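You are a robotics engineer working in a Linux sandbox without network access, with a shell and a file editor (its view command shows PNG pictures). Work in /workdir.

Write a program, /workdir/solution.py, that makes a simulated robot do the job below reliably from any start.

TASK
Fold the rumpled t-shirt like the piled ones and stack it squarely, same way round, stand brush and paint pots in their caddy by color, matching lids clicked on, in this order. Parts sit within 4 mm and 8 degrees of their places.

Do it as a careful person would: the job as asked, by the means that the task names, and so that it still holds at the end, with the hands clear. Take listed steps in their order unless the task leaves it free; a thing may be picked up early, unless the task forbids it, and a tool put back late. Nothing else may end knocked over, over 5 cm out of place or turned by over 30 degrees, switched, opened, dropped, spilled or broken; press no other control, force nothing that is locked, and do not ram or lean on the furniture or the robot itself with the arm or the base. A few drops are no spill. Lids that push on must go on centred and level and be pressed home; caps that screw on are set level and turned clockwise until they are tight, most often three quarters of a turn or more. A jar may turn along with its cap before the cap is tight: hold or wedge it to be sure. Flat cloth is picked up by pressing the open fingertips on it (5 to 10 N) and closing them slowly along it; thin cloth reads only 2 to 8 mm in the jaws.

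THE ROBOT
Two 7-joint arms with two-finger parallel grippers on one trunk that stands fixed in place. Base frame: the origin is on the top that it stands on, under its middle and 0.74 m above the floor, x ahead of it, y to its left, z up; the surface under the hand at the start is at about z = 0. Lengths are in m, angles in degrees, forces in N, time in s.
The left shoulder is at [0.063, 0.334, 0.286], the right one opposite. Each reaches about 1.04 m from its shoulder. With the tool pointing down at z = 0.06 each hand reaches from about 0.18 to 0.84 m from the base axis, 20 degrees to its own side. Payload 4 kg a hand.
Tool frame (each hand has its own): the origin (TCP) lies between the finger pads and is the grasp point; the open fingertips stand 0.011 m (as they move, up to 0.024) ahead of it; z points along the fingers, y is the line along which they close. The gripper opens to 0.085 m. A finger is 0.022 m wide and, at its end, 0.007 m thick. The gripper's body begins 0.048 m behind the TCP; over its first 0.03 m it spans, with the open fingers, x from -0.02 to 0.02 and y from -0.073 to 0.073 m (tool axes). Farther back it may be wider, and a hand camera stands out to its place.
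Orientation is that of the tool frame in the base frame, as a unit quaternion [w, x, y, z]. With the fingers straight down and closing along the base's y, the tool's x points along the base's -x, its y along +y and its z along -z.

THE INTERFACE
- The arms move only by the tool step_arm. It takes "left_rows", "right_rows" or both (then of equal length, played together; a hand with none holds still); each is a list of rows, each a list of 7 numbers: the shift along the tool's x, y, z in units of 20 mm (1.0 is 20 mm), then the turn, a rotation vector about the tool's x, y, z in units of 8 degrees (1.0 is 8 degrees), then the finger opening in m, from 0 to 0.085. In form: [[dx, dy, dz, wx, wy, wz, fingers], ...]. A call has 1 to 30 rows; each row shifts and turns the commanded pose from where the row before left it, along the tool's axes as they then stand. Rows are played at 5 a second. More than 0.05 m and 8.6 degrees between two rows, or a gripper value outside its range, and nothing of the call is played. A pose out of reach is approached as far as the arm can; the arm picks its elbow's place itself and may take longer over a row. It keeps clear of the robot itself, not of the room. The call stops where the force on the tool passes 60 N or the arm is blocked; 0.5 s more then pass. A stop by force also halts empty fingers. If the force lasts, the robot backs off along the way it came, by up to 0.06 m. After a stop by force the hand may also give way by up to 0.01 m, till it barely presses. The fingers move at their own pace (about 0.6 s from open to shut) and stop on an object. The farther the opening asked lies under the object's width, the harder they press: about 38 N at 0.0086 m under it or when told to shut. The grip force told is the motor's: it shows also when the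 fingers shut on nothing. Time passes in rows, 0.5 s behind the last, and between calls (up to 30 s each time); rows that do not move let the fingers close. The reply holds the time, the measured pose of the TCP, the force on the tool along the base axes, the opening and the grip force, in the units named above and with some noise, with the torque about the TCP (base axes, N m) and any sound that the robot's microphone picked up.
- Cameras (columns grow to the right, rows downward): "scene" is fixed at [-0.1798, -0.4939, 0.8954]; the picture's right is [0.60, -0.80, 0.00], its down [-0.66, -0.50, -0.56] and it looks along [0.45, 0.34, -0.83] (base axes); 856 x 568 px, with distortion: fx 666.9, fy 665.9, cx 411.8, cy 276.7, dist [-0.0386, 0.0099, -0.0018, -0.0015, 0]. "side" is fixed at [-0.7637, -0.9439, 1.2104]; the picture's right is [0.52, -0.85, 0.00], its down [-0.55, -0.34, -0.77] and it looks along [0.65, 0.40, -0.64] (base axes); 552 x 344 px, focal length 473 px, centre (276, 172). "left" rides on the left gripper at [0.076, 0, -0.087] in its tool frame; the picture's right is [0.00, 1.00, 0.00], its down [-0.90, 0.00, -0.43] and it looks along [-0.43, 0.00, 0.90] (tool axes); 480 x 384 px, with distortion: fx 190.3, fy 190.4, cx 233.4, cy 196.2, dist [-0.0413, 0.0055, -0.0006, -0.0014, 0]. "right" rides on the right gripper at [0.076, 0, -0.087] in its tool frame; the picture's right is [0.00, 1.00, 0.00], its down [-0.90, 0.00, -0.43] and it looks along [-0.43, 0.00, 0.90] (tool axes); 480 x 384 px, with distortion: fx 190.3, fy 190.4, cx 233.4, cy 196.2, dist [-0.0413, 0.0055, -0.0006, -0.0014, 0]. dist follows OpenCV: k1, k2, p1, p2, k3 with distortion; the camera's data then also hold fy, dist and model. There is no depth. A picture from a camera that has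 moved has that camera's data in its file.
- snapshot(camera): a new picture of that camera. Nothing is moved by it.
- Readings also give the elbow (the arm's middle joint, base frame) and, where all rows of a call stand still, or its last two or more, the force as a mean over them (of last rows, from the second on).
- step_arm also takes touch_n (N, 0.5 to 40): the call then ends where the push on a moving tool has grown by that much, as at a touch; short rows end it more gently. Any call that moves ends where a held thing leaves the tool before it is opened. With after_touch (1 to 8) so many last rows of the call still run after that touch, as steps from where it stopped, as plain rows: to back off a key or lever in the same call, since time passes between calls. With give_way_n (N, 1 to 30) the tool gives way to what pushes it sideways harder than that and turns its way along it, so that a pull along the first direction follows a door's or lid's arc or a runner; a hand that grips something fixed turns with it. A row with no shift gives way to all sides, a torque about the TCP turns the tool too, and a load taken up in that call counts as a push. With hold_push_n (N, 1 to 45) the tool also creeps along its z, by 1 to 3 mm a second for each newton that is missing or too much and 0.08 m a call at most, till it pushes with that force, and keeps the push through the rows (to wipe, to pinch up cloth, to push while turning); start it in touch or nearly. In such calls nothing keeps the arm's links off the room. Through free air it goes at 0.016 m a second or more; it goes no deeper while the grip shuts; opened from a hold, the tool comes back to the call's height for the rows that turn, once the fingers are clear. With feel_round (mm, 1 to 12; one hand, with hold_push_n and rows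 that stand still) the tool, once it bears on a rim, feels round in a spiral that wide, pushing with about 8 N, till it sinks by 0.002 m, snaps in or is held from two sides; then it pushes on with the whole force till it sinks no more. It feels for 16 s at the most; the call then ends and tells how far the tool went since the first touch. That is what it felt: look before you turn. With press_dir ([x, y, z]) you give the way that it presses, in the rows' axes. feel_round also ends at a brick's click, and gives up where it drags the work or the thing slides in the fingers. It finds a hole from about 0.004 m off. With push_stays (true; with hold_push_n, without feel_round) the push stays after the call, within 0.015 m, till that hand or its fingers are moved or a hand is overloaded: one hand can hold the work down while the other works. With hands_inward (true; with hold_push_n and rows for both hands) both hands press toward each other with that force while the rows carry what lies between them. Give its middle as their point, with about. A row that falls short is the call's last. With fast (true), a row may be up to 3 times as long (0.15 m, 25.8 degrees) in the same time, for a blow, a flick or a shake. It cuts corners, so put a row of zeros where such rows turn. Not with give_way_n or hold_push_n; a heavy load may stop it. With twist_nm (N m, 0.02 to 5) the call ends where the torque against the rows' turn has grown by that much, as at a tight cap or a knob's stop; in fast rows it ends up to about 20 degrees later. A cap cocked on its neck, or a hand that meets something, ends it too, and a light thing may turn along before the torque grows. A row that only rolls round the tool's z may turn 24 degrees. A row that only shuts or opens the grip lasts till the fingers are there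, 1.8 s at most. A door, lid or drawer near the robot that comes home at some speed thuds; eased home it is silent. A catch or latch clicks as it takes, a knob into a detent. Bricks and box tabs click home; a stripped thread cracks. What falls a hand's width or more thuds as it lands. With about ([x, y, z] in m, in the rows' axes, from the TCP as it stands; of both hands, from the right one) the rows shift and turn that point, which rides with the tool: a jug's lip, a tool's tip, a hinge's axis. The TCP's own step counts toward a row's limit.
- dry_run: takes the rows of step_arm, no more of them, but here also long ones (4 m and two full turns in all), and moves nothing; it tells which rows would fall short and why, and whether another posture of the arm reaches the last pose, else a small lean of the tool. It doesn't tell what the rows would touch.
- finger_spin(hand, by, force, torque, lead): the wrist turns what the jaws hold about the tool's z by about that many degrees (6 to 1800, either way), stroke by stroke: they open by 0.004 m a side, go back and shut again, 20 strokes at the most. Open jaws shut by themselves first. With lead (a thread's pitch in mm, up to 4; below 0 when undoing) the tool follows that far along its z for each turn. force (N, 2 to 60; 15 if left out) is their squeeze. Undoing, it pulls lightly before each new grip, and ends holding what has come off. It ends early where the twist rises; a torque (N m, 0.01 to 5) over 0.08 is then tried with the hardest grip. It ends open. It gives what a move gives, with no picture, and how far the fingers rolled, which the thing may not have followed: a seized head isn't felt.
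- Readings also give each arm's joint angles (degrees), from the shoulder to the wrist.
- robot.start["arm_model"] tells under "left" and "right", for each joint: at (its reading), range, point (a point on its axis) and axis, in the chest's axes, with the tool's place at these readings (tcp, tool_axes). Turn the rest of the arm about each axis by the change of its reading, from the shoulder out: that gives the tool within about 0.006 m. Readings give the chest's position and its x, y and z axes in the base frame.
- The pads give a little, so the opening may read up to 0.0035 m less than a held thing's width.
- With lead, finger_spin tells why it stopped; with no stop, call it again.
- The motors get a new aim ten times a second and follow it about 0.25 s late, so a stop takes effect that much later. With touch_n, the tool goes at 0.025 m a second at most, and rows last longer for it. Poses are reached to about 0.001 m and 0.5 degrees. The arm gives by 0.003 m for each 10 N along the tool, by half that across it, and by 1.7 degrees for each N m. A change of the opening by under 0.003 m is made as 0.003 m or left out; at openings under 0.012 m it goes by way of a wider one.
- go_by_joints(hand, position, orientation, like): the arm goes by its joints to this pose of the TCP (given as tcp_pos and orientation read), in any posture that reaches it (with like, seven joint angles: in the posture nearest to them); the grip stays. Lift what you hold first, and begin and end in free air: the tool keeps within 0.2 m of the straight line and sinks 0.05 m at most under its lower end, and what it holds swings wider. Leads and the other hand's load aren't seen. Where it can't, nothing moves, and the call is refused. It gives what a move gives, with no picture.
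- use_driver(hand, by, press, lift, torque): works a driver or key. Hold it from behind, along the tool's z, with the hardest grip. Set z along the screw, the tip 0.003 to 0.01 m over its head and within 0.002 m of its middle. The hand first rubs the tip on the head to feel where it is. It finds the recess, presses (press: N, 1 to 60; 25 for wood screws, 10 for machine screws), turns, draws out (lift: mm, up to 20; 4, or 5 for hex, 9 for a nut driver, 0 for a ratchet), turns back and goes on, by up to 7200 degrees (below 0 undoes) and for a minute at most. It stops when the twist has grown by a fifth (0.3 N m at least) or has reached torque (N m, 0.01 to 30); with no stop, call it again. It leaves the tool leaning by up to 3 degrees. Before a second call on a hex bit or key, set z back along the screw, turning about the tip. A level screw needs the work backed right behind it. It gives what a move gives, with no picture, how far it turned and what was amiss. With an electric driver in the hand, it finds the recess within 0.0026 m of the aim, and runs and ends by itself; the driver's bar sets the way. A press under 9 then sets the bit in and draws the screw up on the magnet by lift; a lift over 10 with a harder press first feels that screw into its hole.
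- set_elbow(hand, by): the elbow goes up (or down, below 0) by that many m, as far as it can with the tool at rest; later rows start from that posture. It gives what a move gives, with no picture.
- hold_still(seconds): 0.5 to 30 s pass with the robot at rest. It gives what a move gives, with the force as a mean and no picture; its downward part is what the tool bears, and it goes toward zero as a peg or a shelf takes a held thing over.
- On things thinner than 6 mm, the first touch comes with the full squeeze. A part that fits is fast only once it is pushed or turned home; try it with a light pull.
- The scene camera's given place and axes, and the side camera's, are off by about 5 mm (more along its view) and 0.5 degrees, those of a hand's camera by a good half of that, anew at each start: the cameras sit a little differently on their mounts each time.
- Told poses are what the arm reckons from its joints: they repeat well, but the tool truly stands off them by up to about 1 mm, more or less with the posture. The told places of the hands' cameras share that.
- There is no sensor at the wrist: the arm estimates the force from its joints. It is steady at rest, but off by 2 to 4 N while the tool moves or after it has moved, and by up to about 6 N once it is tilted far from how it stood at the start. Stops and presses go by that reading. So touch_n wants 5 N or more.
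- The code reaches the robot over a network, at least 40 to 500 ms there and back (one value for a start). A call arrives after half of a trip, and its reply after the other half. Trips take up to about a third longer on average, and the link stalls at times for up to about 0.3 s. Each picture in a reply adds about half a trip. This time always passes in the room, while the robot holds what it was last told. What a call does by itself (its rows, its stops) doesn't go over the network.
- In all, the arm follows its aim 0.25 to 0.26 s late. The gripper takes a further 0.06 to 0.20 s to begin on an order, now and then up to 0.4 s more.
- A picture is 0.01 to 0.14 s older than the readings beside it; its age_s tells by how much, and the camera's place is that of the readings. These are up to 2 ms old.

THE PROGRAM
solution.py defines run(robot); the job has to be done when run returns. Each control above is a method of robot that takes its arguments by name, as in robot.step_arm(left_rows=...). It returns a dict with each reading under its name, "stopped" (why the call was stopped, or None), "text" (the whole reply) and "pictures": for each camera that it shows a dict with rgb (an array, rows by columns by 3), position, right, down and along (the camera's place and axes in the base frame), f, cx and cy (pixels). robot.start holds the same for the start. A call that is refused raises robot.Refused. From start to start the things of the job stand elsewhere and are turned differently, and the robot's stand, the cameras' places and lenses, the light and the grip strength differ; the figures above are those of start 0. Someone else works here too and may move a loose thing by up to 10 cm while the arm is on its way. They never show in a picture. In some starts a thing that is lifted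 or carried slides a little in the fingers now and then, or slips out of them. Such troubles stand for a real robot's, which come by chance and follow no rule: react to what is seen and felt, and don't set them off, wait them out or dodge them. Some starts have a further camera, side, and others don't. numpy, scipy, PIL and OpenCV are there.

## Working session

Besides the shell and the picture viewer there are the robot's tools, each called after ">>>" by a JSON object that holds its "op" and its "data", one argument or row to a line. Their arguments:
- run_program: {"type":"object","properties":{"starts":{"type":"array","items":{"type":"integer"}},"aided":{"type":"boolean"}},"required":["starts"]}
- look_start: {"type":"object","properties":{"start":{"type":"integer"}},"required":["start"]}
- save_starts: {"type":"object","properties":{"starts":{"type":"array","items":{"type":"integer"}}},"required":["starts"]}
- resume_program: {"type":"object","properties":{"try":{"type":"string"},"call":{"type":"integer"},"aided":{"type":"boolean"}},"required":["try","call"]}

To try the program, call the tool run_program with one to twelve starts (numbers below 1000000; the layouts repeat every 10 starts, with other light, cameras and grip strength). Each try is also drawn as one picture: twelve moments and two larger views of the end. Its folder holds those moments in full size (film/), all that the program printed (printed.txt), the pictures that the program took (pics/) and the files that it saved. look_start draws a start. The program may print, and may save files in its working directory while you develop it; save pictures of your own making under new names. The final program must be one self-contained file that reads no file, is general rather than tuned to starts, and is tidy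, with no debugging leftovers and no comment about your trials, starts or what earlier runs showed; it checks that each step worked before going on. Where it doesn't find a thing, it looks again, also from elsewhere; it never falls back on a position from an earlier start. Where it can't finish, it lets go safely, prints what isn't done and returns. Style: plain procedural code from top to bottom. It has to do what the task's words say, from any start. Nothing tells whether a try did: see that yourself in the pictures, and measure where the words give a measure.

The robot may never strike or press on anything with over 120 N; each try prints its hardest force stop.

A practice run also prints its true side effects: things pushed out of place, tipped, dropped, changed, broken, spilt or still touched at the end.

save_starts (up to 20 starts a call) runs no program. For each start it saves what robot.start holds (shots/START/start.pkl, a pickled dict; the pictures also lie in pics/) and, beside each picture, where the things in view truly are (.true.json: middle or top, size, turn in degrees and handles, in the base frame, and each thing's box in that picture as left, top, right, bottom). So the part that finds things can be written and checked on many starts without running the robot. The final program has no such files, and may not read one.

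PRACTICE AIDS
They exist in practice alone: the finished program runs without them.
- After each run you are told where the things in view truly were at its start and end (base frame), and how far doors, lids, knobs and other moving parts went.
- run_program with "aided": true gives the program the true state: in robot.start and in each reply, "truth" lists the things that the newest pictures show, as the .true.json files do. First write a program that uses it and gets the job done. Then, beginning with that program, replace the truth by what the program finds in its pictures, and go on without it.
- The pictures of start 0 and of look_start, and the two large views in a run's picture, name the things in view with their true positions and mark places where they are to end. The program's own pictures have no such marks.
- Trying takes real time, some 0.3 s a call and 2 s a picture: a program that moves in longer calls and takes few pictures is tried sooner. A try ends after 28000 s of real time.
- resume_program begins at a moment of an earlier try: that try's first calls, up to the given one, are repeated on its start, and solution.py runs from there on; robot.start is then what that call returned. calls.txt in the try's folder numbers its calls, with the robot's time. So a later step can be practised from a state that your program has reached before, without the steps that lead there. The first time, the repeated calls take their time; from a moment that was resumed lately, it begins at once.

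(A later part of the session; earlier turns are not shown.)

```bash
cd /workdir; ls; wc -l src/*.py; cat src/d_paint_do.py
```

```text
__pycache__
build.sh
carry.py
dev.py
devinit.py
dry1.py
dry2.py
dry3.py
evmax.py
exp1.py
exp2.py
full.py
last.py
lay_view.sh
lib.py
main.py
main_047.py
mont.py
paint.py
pics
review.py
rows.py
runs
seq.py
seq2.py
shirt.py
shots
show.py
solution.py
spy.py
src
src_old1
src_old2
src_old3
src_old4
src_old5
src_old6
src_old7
stackview.py
stages.py
start0
t1.py
t10.py
t11.py
t12.py
t13.py
t14.py
t15.py
t16.py
t17.py
t18.py
t19.py
t2.py
t20.py
t21.py
t22.py
t23.py
t24.py
t25.py
t26.py
t3.py
t4.py
t5.py
t6.py
t7.py
t8.py
t9.py
v
viz.py
  245 src/a_core.py
  145 src/b1_shirt_see.py
  424 src/b2_shirt_do.py
  217 src/c_paint_see.py
  394 src/d_paint_do.py
   28 src/z_run.py
 1453 total


# ---------------------------------------------------------------- brush, pots and lids

PAINT_HAND = "right"
CLOSE_VIEW, CADDY_VIEW, WIDE_VIEW = 0.135, 0.17, 0.25
FARTHEST_FROM_CADDY = 0.35
GRIP_DEPTH = {"brush": 0.022, "pot": 0.017, "lid": 0.0105}


def paint_yaw(point):
    """A yaw that keeps the camera on the arm's side and the fingers beside the caddy's row."""
    if job["caddy"] is None:
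        return bearing(PAINT_HAND, point) + 250
    out = bearing(PAINT_HAND, job["caddy"][0])
    along = wrap(job["caddy"][1], out + 275, 180)
    return min(np.clip(out + 310, along - 20, along + 20), bearing(PAINT_HAND, point) + 338)


def paint_view(target, z, yaw=None, slant=0.15):
    yaw = paint_yaw(target) if yaw is None else yaw
    rise = [way(z=CLOSE_VIEW)] if pose_of(PAINT_HAND)[2] < CLOSE_VIEW - 0.01 else []
    move(PAINT_HAND, *rise, view_pose(PAINT_HAND, target, z, yaw, slant))
    return look(PAINT_HAND)


def search_places(first):
    """Where to look: at first, then round it on the sides that face the robot."""
    steps = ((0, 0), (-0.02, 0.12), (-0.04, -0.12), (-0.12, 0.0), (-0.05, 0.24), (-0.12, -0.2))
    return [first[:2] + turned(step, bearing(PAINT_HAND, first)) for step in steps]


def middle_label(caddy):
    return caddy[0] + turned(HOLES[1] + LABEL_ASIDE, caddy[1])


def find_caddy():
    """Look for the caddy till it shows from close above. Returns what is in its three pot holes, or None."""
    last = job["caddy"]
    first = SHOULDER[PAINT_HAND][:2] + 0.33 * toward(-15) if last is None else last[0]
    tries = [] if last is None else [(middle_label(last), CADDY_VIEW)]
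    for around, z in tries + [(place, WIDE_VIEW) for place in search_places(first)]:
        for _ in range(3):
            caddy, contents = caddy_in(paint_view(around, z), around, last)
            if caddy is None:
                break
            if z < WIDE_VIEW and length(middle_label(caddy) - around) < 0.025:
                job["caddy"] = caddy
                return contents
            around, z = middle_label(caddy), CADDY_VIEW
    return None


def calibrate_camera():
    """Find how the hand's camera sits on its mount, from views of the caddy's holes at three yaws."""
    for _ in range(3):
        if find_caddy() is None:
            break
        middle, angle = job["caddy"]
        pictures = [paint_view(middle, 0.16, paint_yaw(middle) - turn) for turn in (200, 100, 0)]
        marks = [(view, number, project(picture, hole)) for view, picture in enumerate(pictures)
                 for number, hole in holes_in(picture, job["caddy"]).items()]

        def misses(guess):
            holes = holes_of((guess[6:8], np.degrees(guess[8])))
            cameras = [corrected(picture, guess) for picture in pictures]
            pixels = [project(cameras[view], holes[number]) - pixel for view, number, pixel in marks]
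            return np.r_[np.ravel(pixels) / 0.3, guess[:3] / 0.003, guess[3:6] / 0.005]

        fit = least_squares(misses, np.r_[np.zeros(6), middle, np.radians(angle)], x_scale=0.001, loss="soft_l1")
        if len({view for view, _, _ in marks}) > 1 and np.sqrt(np.mean(fit.fun ** 2)) < 2:
            job["mount"][PAINT_HAND] = job["mount"][PAINT_HAND] + fit.x[:6]
            job["caddy"] = fit.x[6:8], np.degrees(fit.x[8])
            job["labels"] = label_colours(corrected(pictures[1], fit.x), job["caddy"])
            if len(marks) >= 8 and np.isfinite(job["labels"]).all():
                return
    raise RuntimeError("the caddy with its holes and labels cannot be made out")


def hole_for(colour):
    """The number of the hole whose label has the nearest hue. Glare only adds grey, and shade only scales."""
    hues = [label - label.mean() for label in job["labels"]]
    return int(np.argmin([distance_to_line(colour - colour.mean(), 0.55 * hue, 1.2 * hue) for hue in hues]))


def free_place():
    """The place on the bare table where fallen things are stood up."""
    return spot(0.05, 0.3)


def ground_at(place):
    """The height of what a loose thing at a place stands on."""
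    if (abs(in_frame(place[:2], job["caddy"])) < CADDY_HALF).all():
        return CADDY_TOP
    return 0.0 if length(place[:2] - free_place()) < 0.08 else BOARD_TOP


def note_loose_things(picture, around):
    """Remember where the things show that are not yet in their holes. Returns them as (kind, hole number)."""
    foot = ground_at(around)
    found = [(("brush", BRUSH_HOLE), top) for top in [brush_in(picture, around, foot)] if top is not None]
    tops = at_height(holes_of(job["caddy"]), SEAT["pot"] + HEIGHT["pot"])
    taken = [project(picture, tops[number]) for _, number in job["seated"]]
    for kind in ("pot", "lid") if foot < CADDY_TOP else ("pot",):
        for top, colour in discs_in(picture, around, kind, foot):
            thing = kind, hole_for(colour)
            if thing not in job["seated"] and all(length(other - project(picture, top)) > 12 for other in taken):
                found.append((thing, top))
                taken.append(project(picture, top))
    found = {thing: top for thing, top in reversed(found) if thing not in job["seated"] and ground_at(top) == foot
             and distance_to_line(top[:2], job["caddy"][0], free_place()) < FARTHEST_FROM_CADDY}
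    job["last seen"].update(found)
    return found


def find_thing(kind, number):
    """Look for a loose thing till it shows from close above.

    Returns that picture, the middle of its top and None or, if it lies on its side, that picture, its middle
    and the heading toward its top.
    """
    tries = [(job["last seen"][kind, number], CLOSE_VIEW)] if (kind, number) in job["last seen"] else []
    places = search_places(from_frame([0, -0.11], job["caddy"]))
    tries += [(place, WIDE_VIEW) for place in (places[0], job["caddy"][0], *places[1:], free_place())]
    for around, z in tries:
        for _ in range(4):
            picture = paint_view(around, z)
            place, angle = note_loose_things(picture, around).get((kind, number)), None
            if (kind == "brush" and z < WIDE_VIEW) or (kind == "pot" and place is None):
                place, angle = lying_in(picture, around, kind, number) or (place, None)
            if place is None:
                break
            if z < WIDE_VIEW and length(place[:2] - around[:2]) < (0.004 if kind == "brush" else 0.015):
                return picture, place, angle
            around, z = place, CLOSE_VIEW
    raise RuntimeError(f"a {kind} is not to be seen")


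def finger_room(thing, middle, width, yaw, low):
    """The room that the open fingers have round a thing, up to what is enough. Lids only matter to a low grip."""
    neighbours = [(top[:2], RADIUS[other[0]]) for other, top in job["last seen"].items()
                  if other != thing and (low or other[0] != "lid")]
    neighbours += [(from_frame([along, 0], job["caddy"]), CADDY_HALF[1]) for along in np.linspace(-0.08, 0.08, 17)]
    fingers = middle[:2] + np.outer(np.outer([-1, 1], [width / 2 + 0.008, width / 2 + 0.02]), toward(yaw + 90))
    return min(0.012, *(length(fingers - other).min() - radius for other, radius in neighbours))


def holding():
    return abs(opening_of(PAINT_HAND) + 0.001 - job["gripped width"]) < 0.004


def let_go():
    move(PAINT_HAND, way(opening=job["gripped width"] + 0.011))
    move(PAINT_HAND, way(z=max(pose_of(PAINT_HAND)[2] + 0.02, CLOSE_VIEW)))


def lower(by):
    move(PAINT_HAND, way(z=pose_of(PAINT_HAND)[2] - by), stride=0.004, touch_n=7)


def approach(width, pose, above):
    """Go down from so far above to a pose, the fingers open round a width. Tells whether nothing was touched."""
    move(PAINT_HAND, way(pose[:2], yaw=pose[3], lean=pose[4:6], opening=min(width + 0.016, OPEN)), way(z=pose[2] + above))
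    return move(PAINT_HAND, way(pose[:3]), stride=0.005, touch_n=9)


def grip(width, pose, above):
    """Approach a pose and shut the fingers there. Tells whether they hold that width."""
    job["gripped width"] = width
    if not approach(width, pose, above):
        move(PAINT_HAND, way(z=CLOSE_VIEW))
        return False
    move(PAINT_HAND, way(pose[:3], opening=0))
    if holding():
        return True
    let_go()
    return False


def stand_up(kind, number, middle, angle):
    """Bring a lying thing to the free place, grip it aslant there and turn it upright. Returns where to look for it.

    With no room at its sides, it is taken by its ends and only brought there.
    """
    width, yaw = max([(2 * RADIUS[kind], angle), (HEIGHT[kind], angle + 90)],
                     key=lambda each: finger_room((kind, number), middle, *each, True))
    yaw = yaw_near(PAINT_HAND, middle, wrap(yaw, bearing(PAINT_HAND, middle) + 180))
    place = free_place()
    free_yaw = bearing(PAINT_HAND, place) + 270

    def slanted(lean, z):
        return way(at_fingertips(at_height(place, z), free_yaw, lean * toward(free_yaw), width)[:6])

    if not grip(width, at_fingertips(at_height(middle, ground_at(middle) + 0.003), yaw, (0, 0), width), 0.05):
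        return middle
    if not move(PAINT_HAND, way(z=CLOSE_VIEW), slanted(0, 0.11), slanted(0, 0.015), stride=0.025):
        let_go()
        return middle
    lower(0.017)
    if width < HEIGHT[kind]:
        move(PAINT_HAND, way(opening=width + 0.008))
        move(PAINT_HAND, *[slanted(lean, 0.003) for lean in range(0, -51, -10)])
        move(PAINT_HAND, way(opening=0))
        if holding() and move(PAINT_HAND, slanted(-50, 0.06), slanted(40, 0.06), slanted(40, HEIGHT[kind] / 2 + 0.005)):
            lower(0.025)
    let_go()
    move(PAINT_HAND, way(lean=(0, 0)))
    return at_height(place, HEIGHT[kind])


def turn_over():
    """Bring the held lid to the free place and give it two quarter turns there. Returns where to look for it."""
    place, width = free_place(), job["gripped width"]
    yaw = bearing(PAINT_HAND, place) + 270

    def slanted(lean, z, corner):
        """The pose that has the lid's middle at height z, and just inside one corner of the finger pads."""
        pose = way(yaw=yaw, lean=lean * toward(yaw))
        pose[:3] = at_height(place, z) - tool_axes(pose) @ [0.008 * corner, 0, tip_ahead(width) - 0.003]
        return pose

    flat, on_edge = HEIGHT["lid"] / 2, RADIUS["lid"]
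    move(PAINT_HAND, way(z=CLOSE_VIEW), slanted(0, 0.11, 0), slanted(0, flat + 0.012, 0), stride=0.025)
    for corner, first_lean, before, after in ((-1, 0, flat, on_edge), (1, 40, on_edge, flat)):
        if holding():
            lower(0.018)
            move(PAINT_HAND, way(opening=width + 0.008))
            move(PAINT_HAND, *[slanted(lean, before, corner) for lean in range(first_lean, -51, -10)])
            move(PAINT_HAND, way(opening=0))
        if holding():
            move(PAINT_HAND, slanted(-50, 0.045, corner), slanted(40, 0.045, corner), slanted(40, after + 0.01, corner))
    if holding():
        lower(0.018)
    let_go()
    move(PAINT_HAND, way(lean=(0, 0)))
    return at_height(place, HEIGHT["lid"])


def take(kind, number):
    """Grip a loose thing by its top. Returns where its top is in the tool's axes, or None if that takes another try."""
    picture, top, angle = find_thing(kind, number)
    if angle is not None:
        job["last seen"][kind, number] = stand_up(kind, number, top, angle)
        return None
    width, usual = 2 * RADIUS[kind], paint_yaw(top)
    yaw = max([usual, *(bearing(PAINT_HAND, top) + np.arange(170, 341, 5))],
              key=lambda yaw: finger_room((kind, number), top, width, yaw, kind == "lid") - 1e-5 * abs(yaw - usual))
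    lean = reach_lean(PAINT_HAND, top, yaw)
    axes = tool_axes(way(yaw=yaw, lean=lean))
    place = top - axes[:, 2] * tip_ahead(width) + [0, 0, 0.011 * abs(axes[2, 0]) - GRIP_DEPTH[kind]]
    overturned = kind == "lid" and is_overturned(picture, top)
    if kind == "lid":
        # A lid is so low that the fingertips first feel whether it lies on the board or beside it.
        approach(width, way(place - [0, 0, 0.013], yaw=yaw, lean=lean), 0.03)
        if ground_at(top) > 0 and pose_of(PAINT_HAND)[2] < place[2] - 0.008:
            top, place = top - [0, 0, BOARD_TOP], place - [0, 0, BOARD_TOP]
    if not grip(width, way(place, yaw=yaw, lean=lean), GRIP_DEPTH[kind] + 0.008):
        return None
    if overturned:
        job["last seen"][kind, number] = turn_over()
        return None
    now = pose_of(PAINT_HAND)
    return (top - now[:3]) @ tool_axes(now) * [1, 0, 1]


def carry(kind, number, held, target):
    """Bring the held thing, level and just over what stands on its way, to a little above target.

    It keeps its heading where that leaves room for the fingers.
    """
    now = pose_of(PAINT_HAND)
    yaw = paint_yaw(target)
    if abs(now[3] - yaw) < (25 if kind == "brush" else 12):
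        yaw = yaw_near(PAINT_HAND, target, now[3])
    lean = turned(now[4:6], yaw - now[3])
    to_foot = tool_axes(way(yaw=yaw, lean=lean)) @ held - [0, 0, HEIGHT[kind]]
    place = target - to_foot
    tops = [top[2] for thing, top in job["last seen"].items() if thing != (kind, number)
            and distance_to_line(top[:2], now[:2], place[:2]) < RADIUS[thing[0]] + RADIUS[kind] + 0.013]
    over = max(CADDY_TOP, target[2], *tops) + GRIP_DEPTH[kind] + 0.003 - to_foot[2]
    return (move(PAINT_HAND, way(z=max(over, now[2] + 0.02)), way(place[:2], yaw=yaw, lean=lean), stride=0.025)
            and move(PAINT_HAND, way(place + [0, 0, GRIP_DEPTH[kind]]), stride=0.02) and holding())


def foot_height(kind, held):
    now = pose_of(PAINT_HAND)
    return now[2] + (tool_axes(now) @ held)[2] - HEIGHT[kind]


def after_slide(kind, held):
    """Where the held thing's top is in the tool's axes by now."""
    now = pose_of(PAINT_HAND)
    axes = tool_axes(now)
    return held - axes[2] * slide_in(look(PAINT_HAND), kind, now[:3] + axes @ held)


def put_back(kind, number, held):
    """Stand the held thing where it was taken from, to take it anew."""
    if holding() and carry(kind, number, held, job["last seen"][kind, number] - [0, 0, HEIGHT[kind] - 0.005]):
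        lower(GRIP_DEPTH[kind] + 0.018)
    let_go()


def target_for(kind, number):
    """The middle of the hole that a thing goes in, or of the rim that a lid goes on; None if it is covered."""
    hole = holes_of(job["caddy"])[number]
    picture = paint_view(hole, CLOSE_VIEW, slant=0.25 if number == BRUSH_HOLE else 0.15)
    if kind != "lid":
        return holes_in(picture, job["caddy"]).get(number)
    rims = [top for top, _ in discs_in(picture, hole, "pot", SEAT["pot"]) if length(top[:2] - hole[:2]) < 0.008]
    return rims[0] if rims else None


def is_seated(kind, number):
    """Whether the thing is seen at its place in the caddy."""
    contents = find_caddy()
    if kind != "brush":
        return contents is not None and contents[number][0] == kind and hole_for(contents[number][2]) == number
    hole = holes_of(job["caddy"])[number]
    top = brush_in(paint_view(hole, CLOSE_VIEW + 0.02, slant=0.25), hole, SEAT[kind])
    return top is not None and length(top[:2] - hole[:2]) < 0.008


def note_seated(kind, number):
    job["seated"].append((kind, number))
    job["last seen"][kind, number] = at_height(holes_of(job["caddy"])[number], SEAT[kind] + HEIGHT[kind])


def stand_in_caddy(kind, number):
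    for attempt in range(7):
        target = target_for(kind, number)
        if target is None and attempt > 0:
            target = holes_of(job["caddy"])[number]
        held = None if target is None else take(kind, number)
        if held is not None:
            if carry(kind, number, held, target):
                lower(GRIP_DEPTH[kind] + 0.028)
                held = after_slide(kind, held)
            if foot_height(kind, held) > CADDY_TOP - 0.008:
                put_back(kind, number, held)
            else:
                let_go()
        if is_seated(kind, number):
            return note_seated(kind, number)
    raise RuntimeError(f"a {kind} does not go into its hole")


def snapped():
    return any("snap" in sound or "click" in sound for sound in job["sounds"])


def press_lid(number):
    """Press a lid that lies on its pot home with both fingertips on its rim. Tells whether it is down."""
    hole = holes_of(job["caddy"])[number]
    home = SEAT["lid"] + HEIGHT["lid"] + tip_ahead(0.03)
    move(PAINT_HAND, way(hole[:2], yaw=paint_yaw(hole), lean=(0, 0), opening=0.03), way(z=home + 0.018))
    lower(0.022)
    push(PAINT_HAND, 36, 2.5)
    down = snapped() or abs(pose_of(PAINT_HAND)[2] - home) < 0.002
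    move(PAINT_HAND, way(z=CLOSE_VIEW), way(opening=OPEN))
    return down


def click_lid_on(number):
    for _ in range(6):
        target = target_for("lid", number)
        held = None if target is None else take("lid", number)
        job["sounds"].clear()
        if held is not None:
            if carry("lid", number, held, target):
                lower(GRIP_DEPTH["lid"] + 0.012)
                if holding() and foot_height("lid", held) > SEAT["lid"] - 0.001:
                    push(PAINT_HAND, 28, 2)
                if holding() and not snapped() and foot_height("lid", held) > SEAT["lid"] + 0.002:
                    push(PAINT_HAND, 30, 1, feel_round=3)
            if not snapped() and abs(foot_height("lid", held) - SEAT["lid"]) > 0.004:
                put_back("lid", number, held)
            else:
                let_go()
        if is_seated("lid", number) and (snapped() or press_lid(number)):
            return note_seated("lid", number)
    raise RuntimeError("a lid does not click on")


def fill_caddy():
    calibrate_camera()
    stand_in_caddy("brush", BRUSH_HOLE)
    for number in range(3):
        stand_in_caddy("pot", number)


def close_pots():
    for number in range(3):
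        click_lid_on(number)
```

```bash
cd /workdir; cat src/a_core.py src/z_run.py; cat build.sh
```

```text
"""Fold the t-shirt onto its pile, stand the brush and the paint pots in their caddy, click the lids on.

Lengths are in m and angles in degrees, in the base frame. A hand's pose is the array
[x, y, z, yaw, lean x, lean y, opening]; the lean is the way the fingers point off the vertical.
"""
import itertools
import re

import cv2
import numpy as np
from scipy import ndimage
from scipy.optimize import least_squares
from scipy.spatial.transform import Rotation

HANDS = ("left", "right")
SHOULDER = {"left": np.array([0.063, 0.334, 0.286]), "right": np.array([0.063, -0.334, 0.286])}
WRIST_TO_TCP = 0.31
WRIST_NEAREST, WRIST_FARTHEST = 0.25, 0.68
CAMERA_ASIDE = 0.076
CAMERA_ABOVE = 0.087
OPEN = 0.085

# The robot, its last readings, and what has been found out so far.
job = {}


# ---------------------------------------------------------------- geometry

def toward(angle):
    """Unit vector along a heading."""
    return np.stack([np.cos(np.radians(angle)), np.sin(np.radians(angle))], -1)


def heading(vector):
    return np.degrees(np.arctan2(vector[1], vector[0]))


def length(vector):
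    return np.linalg.norm(vector, axis=-1)


def wrap(angle, middle=0.0, period=360.0):
    """The equal angle that lies nearest to middle."""
    return (angle - middle + period / 2) % period - period / 2 + middle


def turned(points, angle):
    """Points of the plane, turned about the origin."""
    return np.asarray(points) @ np.array([toward(angle), toward(angle + 90)])


def at_height(points, z):
    points = np.asarray(points, float)[..., :2]
    return np.concatenate([points, np.full(points.shape[:-1] + (1,), z)], -1)


# ---------------------------------------------------------------- moving

def tool_axes(pose):
    lean = Rotation.from_rotvec([pose[5], -pose[4], 0], degrees=True)
    return (lean * Rotation.from_euler("z", pose[3], degrees=True)).as_matrix() * [-1, 1, -1]


def bearing(hand, point):
    """Heading from the arm's base to a point. The wrist can take yaws of 10 to 350 degrees more."""
    return wrap(heading(point[:2] - SHOULDER[hand][:2]), -45 if hand == "left" else 45)


def pose_of(hand):
    place = np.array(job["readings"][hand + "_tcp_pos"])
    axes = Rotation.from_quat(np.roll(job["readings"][hand + "_orientation"], -1)).as_matrix()
    lean = toward(heading(axes[:, 2])) * np.degrees(np.arctan2(length(axes[:2, 2]), -axes[2, 2]))
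    upright = Rotation.from_rotvec([-lean[1], lean[0], 0], degrees=True).as_matrix() @ axes
    roll = job["readings"][hand + "_joint angles"][6] * (1 if hand == "right" else -1)
    yaw = wrap(heading(-upright[:, 0]), bearing(hand, place) + 180 + roll)
    return np.array([*place, yaw, *lean, job["opening"][hand]])


def way(at=(), z=np.nan, yaw=np.nan, lean=(np.nan, np.nan), opening=np.nan):
    """A pose to go to; what is left out stays as it is."""
    pose = np.array([np.nan, np.nan, z, yaw, *lean, opening])
    pose[:len(at)] = at
    return pose


def note(reply):
    job["readings"].update(reply)
    job["sounds"] += [line for line in reply["text"].splitlines() if line.startswith("heard")]
    return reply


def row_between(old, new, opening):
    axes = tool_axes(old)
    spin = Rotation.from_matrix(axes.T @ tool_axes(new)).as_rotvec(degrees=True)
    return np.r_[(new - old)[:3] @ axes / 0.02, spin / 8, opening].tolist()


def play(*stages, stride=0.04, **options):
    """Go through stages ({hand: pose}) in straight lines. Tells whether the last one was reached.

    Close to the robot's body a long row may fall short, which ends the call; the rest then goes in shorter rows.
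    """
    hands = [hand for hand in HANDS if any(hand in stage for stage in stages)]
    poses = {hand: pose_of(hand) for hand in hands}
    rows, filled, stage_of_row = {hand: [] for hand in hands}, [], []
    for stage in stages:
        goals = {hand: np.where(np.isnan(stage.get(hand, pose)), pose, stage.get(hand, pose))
                 for hand, pose in poses.items()}
        shift = max(length((goals[hand] - poses[hand])[:3]) for hand in hands)
        turn = max(length((goals[hand] - poses[hand])[3:6]) for hand in hands)
        count = int(np.ceil(max(shift / stage.get("stride", stride), turn / 8, 1e-3)))
        for hand in hands:
            track = np.linspace(poses[hand], goals[hand], count + 1)
            rows[hand] += [row_between(old, new, goals[hand][6]) for old, new in zip(track, track[1:])]
        stage_of_row += [len(filled)] * count
        filled.append({**stage, **goals})
        poses = goals
    for first in range(0, len(stage_of_row), 30):
        part = {hand + "_rows": rows[hand][first:first + 30] for hand in hands}
        reply = note(job["robot"].step_arm(**part, **options))
        short = re.search(r"out of reach.*?row (\d+)", reply["text"])
        reached = stage_of_row[:first + (int(short[1]) if short else 30)][-1]
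        job["opening"].update({hand: filled[reached][hand][6] for hand in hands})
        if reply["stopped"]:
            return False
        if short and stride > 0.01:
            return play(*filled[reached:], stride=stride / 2, **options)
        if short:
            break
    return all(length((pose_of(hand) - poses[hand])[:3]) < 0.015 for hand in hands)


def move(hand, *ways, **options):
    return play(*[{hand: pose} for pose in ways], **options)


def go_by_joints(hand, pose, like):
    """Go to a pose in the posture that is most like the given joint angles, or else by rows."""
    orientation = np.roll(Rotation.from_matrix(tool_axes(pose)).as_quat(), 1)
    try:
        note(job["robot"].go_by_joints(hand=hand, position=pose[:3].tolist(), orientation=orientation.tolist(),
                                       like=[float(angle) for angle in like]))
    except job["robot"].Refused:
        move(hand, pose)


def push(hand, force, seconds, **options):
    """Press straight down with a force."""
    rows = [[0, 0, 0, 0, 0, 0, job["opening"][hand]]] * round(5 * seconds)
    down = (-tool_axes(pose_of(hand))[2]).tolist()
    note(job["robot"].step_arm(**{hand + "_rows": rows}, hold_push_n=force, press_dir=down, **options))


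def opening_of(hand):
    return job["readings"][hand + "_opening"]


def tip_ahead(opening):
    """How far the fingertips stand ahead of the TCP."""
    return np.interp(opening, [0.012, 0.025, 0.04, 0.055, 0.07, 0.085],
                     [0.0243, 0.0242, 0.0227, 0.0203, 0.0165, 0.0112])


def reach_lean(hand, point, along=None):
    """The least lean that brings the wrist within its shoulder's reach; along limits it to one heading."""
    out = np.asarray(point[:2]) - SHOULDER[hand][:2]
    inward = heading(-out if length(out) < 0.4 else out)
    line = toward(inward if along is None else wrap(along, inward, 180))
    for angle in range(0, 40):
        slant = toward(angle) * WRIST_TO_TCP
        reach = length(np.r_[out - line * slant[1], point[2] + slant[0] - SHOULDER[hand][2]])
        if WRIST_NEAREST < reach < WRIST_FARTHEST:
            break
    return line * angle


def raise_elbow(hand):
    """Bring a leaning elbow upright, where it is clear of the wall and of the other arm."""
    for _ in range(2):
        if abs(job["readings"][hand + "_joint angles"][2]) > 25:
            note(job["robot"].set_elbow(hand=hand, by=0.2))


# ---------------------------------------------------------------- pictures

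def corrected(picture, error):
    """The picture's camera, shifted and turned on its mount by error."""
    axes = np.array([picture["right"], picture["down"], picture["along"]])
    right, down, along = Rotation.from_rotvec(error[3:6]).as_matrix() @ axes
    return dict(picture, position=picture["position"] + error[:3] @ axes, right=right, down=down, along=along)


def look(hand):
    picture = job["robot"].snapshot(camera=hand)["pictures"][hand]
    return corrected(picture, job["mount"][hand])


def project(picture, points):
    """Pixel places of points; those behind or far beside the camera fall outside the picture."""
    offset = np.asarray(points) - picture["position"]
    depth = np.maximum(offset @ picture["along"], 1e-3)
    x, y = np.clip(offset @ picture["right"] / depth, -3, 3), np.clip(offset @ picture["down"] / depth, -3, 3)
    k1, k2, p1, p2, k3 = picture["dist"]
    r2 = x * x + y * y
    gain = 1 + r2 * (k1 + r2 * (k2 + r2 * k3))
    return np.stack([picture["f"] * (x * gain + 2 * p1 * x * y + p2 * (r2 + 2 * x * x)) + picture["cx"],
                     picture["fy"] * (y * gain + p1 * (r2 + 2 * y * y) + 2 * p2 * x * y) + picture["cy"]], -1)


def sample(picture, points, past_fingers=False):
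    """Colours at a 2-D array of points; NaN outside the picture and where the fingers may hide them."""
    pixels = project(picture, points).astype(np.float32)
    image = picture["rgb"].astype(np.float32)
    if not past_fingers:
        image[int(picture["cy"] + 0.17 * picture["fy"]):] = np.nan
    colours = cv2.remap(image, pixels[..., 0], pixels[..., 1], cv2.INTER_CUBIC, borderValue=(np.nan,) * 3)
    return np.maximum(colours, 0)


def grid(middle, half, pitch, angle=0.0):
    """A square of points round middle; its first index runs along the heading angle."""
    steps = np.arange(-round(half / pitch), round(half / pitch) + 1) * pitch
    return np.asarray(middle)[:2] + turned(np.stack(np.meshgrid(steps, steps, indexing="ij"), -1), angle)


def smooth(image):
    return cv2.GaussianBlur(image, (3, 3), 0)


def tint(colours):
    """Redness, blueness and brightness on a log scale, so that light and colour cast only add."""
    red, green, blue = np.moveaxis(np.log(colours + 12), -1, 0)
    return np.stack([red - green, blue - green, 0.4 * green], -1)


def view_pose(hand, target, z, yaw, slant=0.15):
    """The pose at height z whose camera looks down on target, by slant toward the fingers."""
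    place = at_height(target[:2] + toward(yaw) * (CAMERA_ASIDE - slant * (z + CAMERA_ABOVE)), z)
    return way(place, yaw=yaw, lean=reach_lean(hand, place))


def distance_to_line(points, start, end):
    span = end - start
    share = np.clip((points - start) @ span / max(span @ span, 1e-9), 0, 1)
    return length(points - start - np.multiply.outer(share, span))


# ---------------------------------------------------------------- the whole job

def clear_hands():
    """Set down what the hands still hold, let go of it and lift them clear."""
    full = [hand for hand in HANDS if opening_of(hand) > job["opening"][hand] + 0.001]
    if full:
        play({hand: way(z=LAID_HEIGHT) for hand in full}, stride=0.005, touch_n=6)
        play({hand: way(opening=min(opening_of(hand) + 0.02, OPEN)) for hand in full})
    play({hand: way(z=max(pose_of(hand)[2], 0.2)) for hand in HANDS})


def run(robot):
    job.update({"robot": robot, "readings": dict(robot.start), "sounds": [],
                "opening": dict.fromkeys(HANDS, OPEN), "mount": dict.fromkeys(HANDS, np.zeros(6)),
                "wall": None, "caddy": None, "labels": None, "seated": [], "last seen": {}})
    steps = [("fold the shirt and stack it", fold_shirt),
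             ("stand the brush and the pots in the caddy", fill_caddy),
             ("click the lids on", close_pots)]
    while steps:
        try:
            steps[0][1]()
        except (RuntimeError, robot.Refused) as trouble:
            print(f"Stopped: {trouble}. Not done: {'; '.join(name for name, _ in steps)}.")
            break
        steps.pop(0)
    clear_hands()
#!/bin/sh
cd /workdir && cat src/*.py > main.py
```

```bash
cd /workdir; cat src/c_paint_see.py
```

```text
# ---------------------------------------------------------------- seeing the paint things

BOARD_TOP, CADDY_TOP = 0.006, 0.03
HEIGHT = {"brush": 0.072, "pot": 0.044, "lid": 0.012, "hole": 0.0}
RADIUS = {"brush": 0.009, "pot": 0.02, "lid": 0.0235}
SEEN_RADIUS = {"pot": 0.0192, "lid": 0.0228, "hole": 0.021}
BAND_LENGTH = {"brush": 0.036, "pot": 0.031}
BAND_TO_MIDDLE = {"brush": 0.017, "pot": 0.0045}
SEAT = {"brush": 0.01, "pot": 0.012, "lid": 0.049, "hole": CADDY_TOP}
# In the caddy's own axes: three holes for pots, each with a colour label beside it, then the brush's.
CADDY_HALF = np.array([0.106, 0.032])
HOLES = np.array([[-0.0757, 0.006], [-0.0199, 0.006], [0.0359, 0.006], [0.0859, 0.006]])
HOLE_RADII = (0.021, 0.021, 0.021, 0.01)
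BRUSH_HOLE = 3
LABEL_ASIDE = np.array([0, -0.0295])


def fit_circle(picture, middle, radius, kind, reach=0.004):
    """Fit a level circle to a "pot"'s rim, a "hole" or a "lid"'s outline: middle, radius, share that fits."""
    middle = np.array(middle, float)
    spokes = at_height(toward(np.arange(0, 360, 6)), 0)
    design = spokes + [0, 0, 1]
    # Where a lid's side faces the camera, its outline is its lower edge.
    lower = np.outer(spokes @ (picture["position"] - middle) > radius, [0, 0, HEIGHT["lid"] * (kind == "lid")])
    pixel = length(picture["position"] - middle) / picture["f"]
    for span in (reach, 2.5 * pixel, 2 * pixel):
        offsets = np.arange(-span - 3 * pixel, span + 3 * pixel, 0.1 * pixel)
        colours = sample(picture, (middle - lower)[:, None] + spokes[:, None] * (radius + offsets)[:, None])
        seen = ndimage.minimum_filter1d(np.isfinite(colours).all((1, 2)), 3, mode="wrap")
        colours = ndimage.convolve1d(np.nan_to_num(colours), [0.25, 0.5, 0.25], axis=0, mode="wrap")
        if kind == "pot":
            response = -ndimage.gaussian_filter1d(colours[..., 2], 7, order=2) * 50
        elif kind == "hole":
            response = ndimage.gaussian_filter1d(colours[..., 0], 5, order=1) * 10
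        else:
            response = length(ndimage.gaussian_filter1d(tint(colours), 8, axis=1, order=1)) * 1000
        found = offsets[30:-30][response[:, 30:-30].argmax(1)]
        strength = np.maximum(response[:, 30:-30].max(1), 0) * seen
        trust = np.minimum(strength / max(np.median(strength), 3), 1)
        weight = trust
        for scale in (2, 1, 0.5, 0.4, 0.4):
            change = np.linalg.lstsq(design * weight[:, None], found * weight, rcond=None)[0]
            miss = found - design @ change
            weight = trust / (1 + (miss / pixel / scale) ** 2)
        middle[:2] += change[:2]
        radius += change[2]
    return middle, radius, np.mean((abs(miss) < 0.6 * pixel) & (trust > 0.3))


def ring(image, radius):
    """For each pixel, the values at 24 places round it."""
    shifts = np.round(toward(np.arange(0, 360, 15)) * radius).astype(int)
    return np.stack([np.roll(image, tuple(shift), (0, 1)) for shift in shifts])


def mostly(values):
    """The level that three quarters of the values round a ring reach."""
    return np.sort(np.nan_to_num(values, nan=-9), 0)[len(values) // 4]


def peaks(score, least, apart):
    """Indices of the local maxima over least, best first."""
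    score = np.nan_to_num(score, nan=-np.inf)
    places = np.argwhere((score == ndimage.maximum_filter(score, apart)) & (score > least))
    return sorted(map(tuple, places), key=lambda place: -score[place])


def patch_colour(picture, points):
    """The colour of a patch, from the part with the least glare."""
    colours = sample(picture, points).reshape(-1, 3)
    return np.median(colours[np.argsort(colours.min(1))[:len(colours) // 3]], 0)


def discs_in(picture, around, kind, foot):
    """Open pots, lids or holes near a place, best first: (middle of the top, colour)."""
    pitch, wanted, top = 0.00125, SEEN_RADIUS[kind], foot + HEIGHT[kind]
    points = at_height(grid(around, 0.18, pitch), top)
    colours = sample(picture, points)
    if np.isnan(colours).all():
        return []
    if kind == "pot":
        blue = np.log(colours[..., 2] + 12)
        inner, rim, outer = (ring(blue, (wanted + step) / pitch) for step in (-0.004, 0, 0.004))
        stands_out = np.median(np.nan_to_num(2 * rim - inner - outer), 0) > 0.2
        # Glare pales the paint inside the rim, and the bare table outside it is as white as the rim.
        outer = np.minimum(outer, np.nanpercentile(blue, 85) - 0.55)
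        score = stands_out * (mostly(np.minimum(rim - inner + 0.15, rim - outer) + 0.2 * (rim - inner)) - 0.1)
    elif kind == "hole":
        red = np.log(colours[..., 0] + 12)
        inner, outer = (ring(red, (wanted + step) / pitch) for step in (-0.002, 0.002))
        score = mostly(outer - inner)
    else:
        tints = tint(smooth(colours))
        inner, outer = (ring(tints, (wanted + step) / pitch) for step in (-0.004, 0.004))
        score = mostly(length(outer - inner)) - np.median(length(inner - tints), 0)
    found = []
    for place in peaks(score, 0.05, 25)[:14]:
        middle, radius, share = fit_circle(picture, points[place], wanted, kind)
        colour = patch_colour(picture, at_height(grid(middle, 0.011, 0.002), top))
        # A bright lid blurs outward over the dark caddy.
        if share > 0.42 and 0.91 < radius / wanted < (1.18 if kind == "lid" else 1.09) and np.isfinite(colour).all():
            found.append((middle, colour))
    return found


def is_overturned(picture, top):
    """Whether a lid lies hollow side up: then a ring of shade shows inside its rim."""
    rings = top[:2] + np.multiply.outer([0.004, 0.008, 0.019, 0.0198], toward(np.arange(0, 360, 10)))
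    light = np.log(sample(picture, at_height(rings, top[2])).mean(2) + 12)
    return light[2:].mean() < light[:2].mean() - 0.12


def blobs_in(picture, around, z, kind, number):
    """The patches that have the colour of the brush's handle, or of a pot, as points 1 mm apart at height z."""
    points = at_height(grid(around, 0.18, 0.001), z)
    tints = tint(smooth(sample(picture, points)))
    if kind == "brush":
        painted = (tints[..., 0] > 0.6) & (tints[..., 0] + tints[..., 1] > 0.35)
    else:
        # Toward the sides of a pot, its band is darker and richer than its label on the caddy.
        label = tint(job["labels"][number])
        painted = distance_to_line(tints, label, label * [1.6, 1.8, 0.9]) < 0.17 + 0.08 * length(label[:2])
        painted = ndimage.binary_closing(painted, iterations=3)
    labels, count = ndimage.label(ndimage.binary_opening(painted, iterations=4))
    unseen = ndimage.binary_dilation(np.isnan(tints[..., 0]), iterations=3)
    return [points[blob] for blob in (labels == k + 1 for k in range(count)) if not unseen[blob].any()]


def brush_in(picture, around, foot):
    """The middle of the top of the standing brush's red handle, or None."""
    blobs = [blob for blob in blobs_in(picture, around, foot + HEIGHT["brush"] - 0.016, "brush", BRUSH_HOLE)
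             if 150 < len(blob) < 1000]
    if not blobs:
        return None
    return max(blobs, key=lambda blob: tint(sample(picture, blob[None]))[..., 0].mean()).mean(0) + [0, 0, 0.016]


def lying_in(picture, around, kind, number):
    """The middle of a pot or the brush that lies on its side, and the heading toward its top; or None.

    Its coloured band gives its axis. The pale collar beside the band is a pot's neck, but the ferrule of the brush.
    """
    z, width, found = ground_at(around) + RADIUS[kind], 2 * RADIUS[kind], []
    collar = grid((BAND_LENGTH[kind] / 2 + 0.007, 0), 0.003, 0.001)
    for band in blobs_in(picture, around, z, kind, number):
        middle, edge = squared(band[:, :2], 0)
        if ground_at(middle) == CADDY_TOP or not 0.7 < len(band) * 1e-6 / (BAND_LENGTH[kind] * width) < 1.3:
            continue
        for frame in [(middle, edge + turn) for turn in (0, 90, 180, 270)]:
            pale, beyond = (sample(picture, at_height(from_frame(collar + [step, 0], frame), z))[..., 2].mean()
                            for step in (0, 0.017))
            if pale > 0.8 * beyond and abs(np.ptp(in_frame(band[:, :2], frame)[:, 1]) / width - 1) < 0.2:
                whole = from_frame([BAND_TO_MIDDLE[kind], 0], frame)
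                found.append((pale - beyond / 2, at_height(whole, z), frame[1] + 180 * (kind == "brush")))
    return max(found, key=lambda each: each[0])[1:] if found else None


def slide_in(picture, kind, top):
    """How far a held pot or brush has slid down from where its top was, by the edges of its top."""
    slides = np.arange(-0.003, 0.021, 0.0005)
    away = heading(top - picture["position"])

    def tints(angle, inset):
        edge = top[:2] + toward(angle + np.arange(-20, 21, 5)) * (RADIUS[kind] - inset)
        return tint(sample(picture, np.array([at_height(edge, top[2] - slide) for slide in slides]), True).mean(1))

    if kind == "brush":
        step = (tints(away, 0.002) - tints(away, -0.002))[:, 0]
    else:
        step = sum((tints(angle, 0.001) - tints(angle, 0.005))[:, 1:] @ [1, 2.5] for angle in (away, away + 180))
    return slides[np.nan_to_num(step).argmax()]


def holes_of(caddy):
    return at_height(caddy[0] + turned(HOLES, caddy[1]), CADDY_TOP)


def holes_in(picture, caddy):
    """The caddy's empty holes that show clearly, by their number."""
    fits = [fit_circle(picture, hole, radius, "hole", 0.006) for hole, radius in zip(holes_of(caddy), HOLE_RADII)]
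    return {number: middle for number, (middle, radius, share) in enumerate(fits)
            if share > 0.65 and abs(radius - HOLE_RADII[number]) < 0.0014}


def label_colours(picture, caddy):
    patch = grid((0, 0), 0.012, 0.002) * [1, 0.15] + LABEL_ASIDE
    return np.array([patch_colour(picture, at_height(caddy[0] + turned(hole + patch, caddy[1]), CADDY_TOP))
                     for hole in HOLES[:3]])


def labels_show(picture, caddy):
    """Whether a label shows where the caddy would have it, once the labels are known."""
    return job["labels"] is None or (length(tint(label_colours(picture, caddy)) - tint(job["labels"])) < 0.25).any()


def caddy_in(picture, around, last):
    """Find the caddy by its row of three: its (middle, heading) and what shows in each place.

    Its brush hole tells which way round it stands; once that is filled, its last heading does.
    """
    discs = []
    for kind in ("pot", "lid", "hole"):
        for top, colour in discs_in(picture, around, kind, SEAT[kind]):
            if all(length(project(picture, top) - project(picture, other[1])) > 12 for other in discs):
                discs.append((kind, top, colour))
    rows = []
    for row in itertools.permutations(discs, 3):
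        places = np.array([top[:2] for _, top, _ in row])
        angle = heading(places[2] - places[0])
        caddy = (places - turned(HOLES[:3], angle)).mean(0), angle
        miss = length(holes_of(caddy)[:3, :2] - places).max()
        if miss < 0.0045 and (BRUSH_HOLE in holes_in(picture, caddy) if last is None
                              else abs(wrap(angle - last[1])) < 90 and labels_show(picture, caddy)):
            rows.append((miss, caddy, row))
    return min(rows, key=lambda each: each[0])[1:] if rows else (None, None)
```

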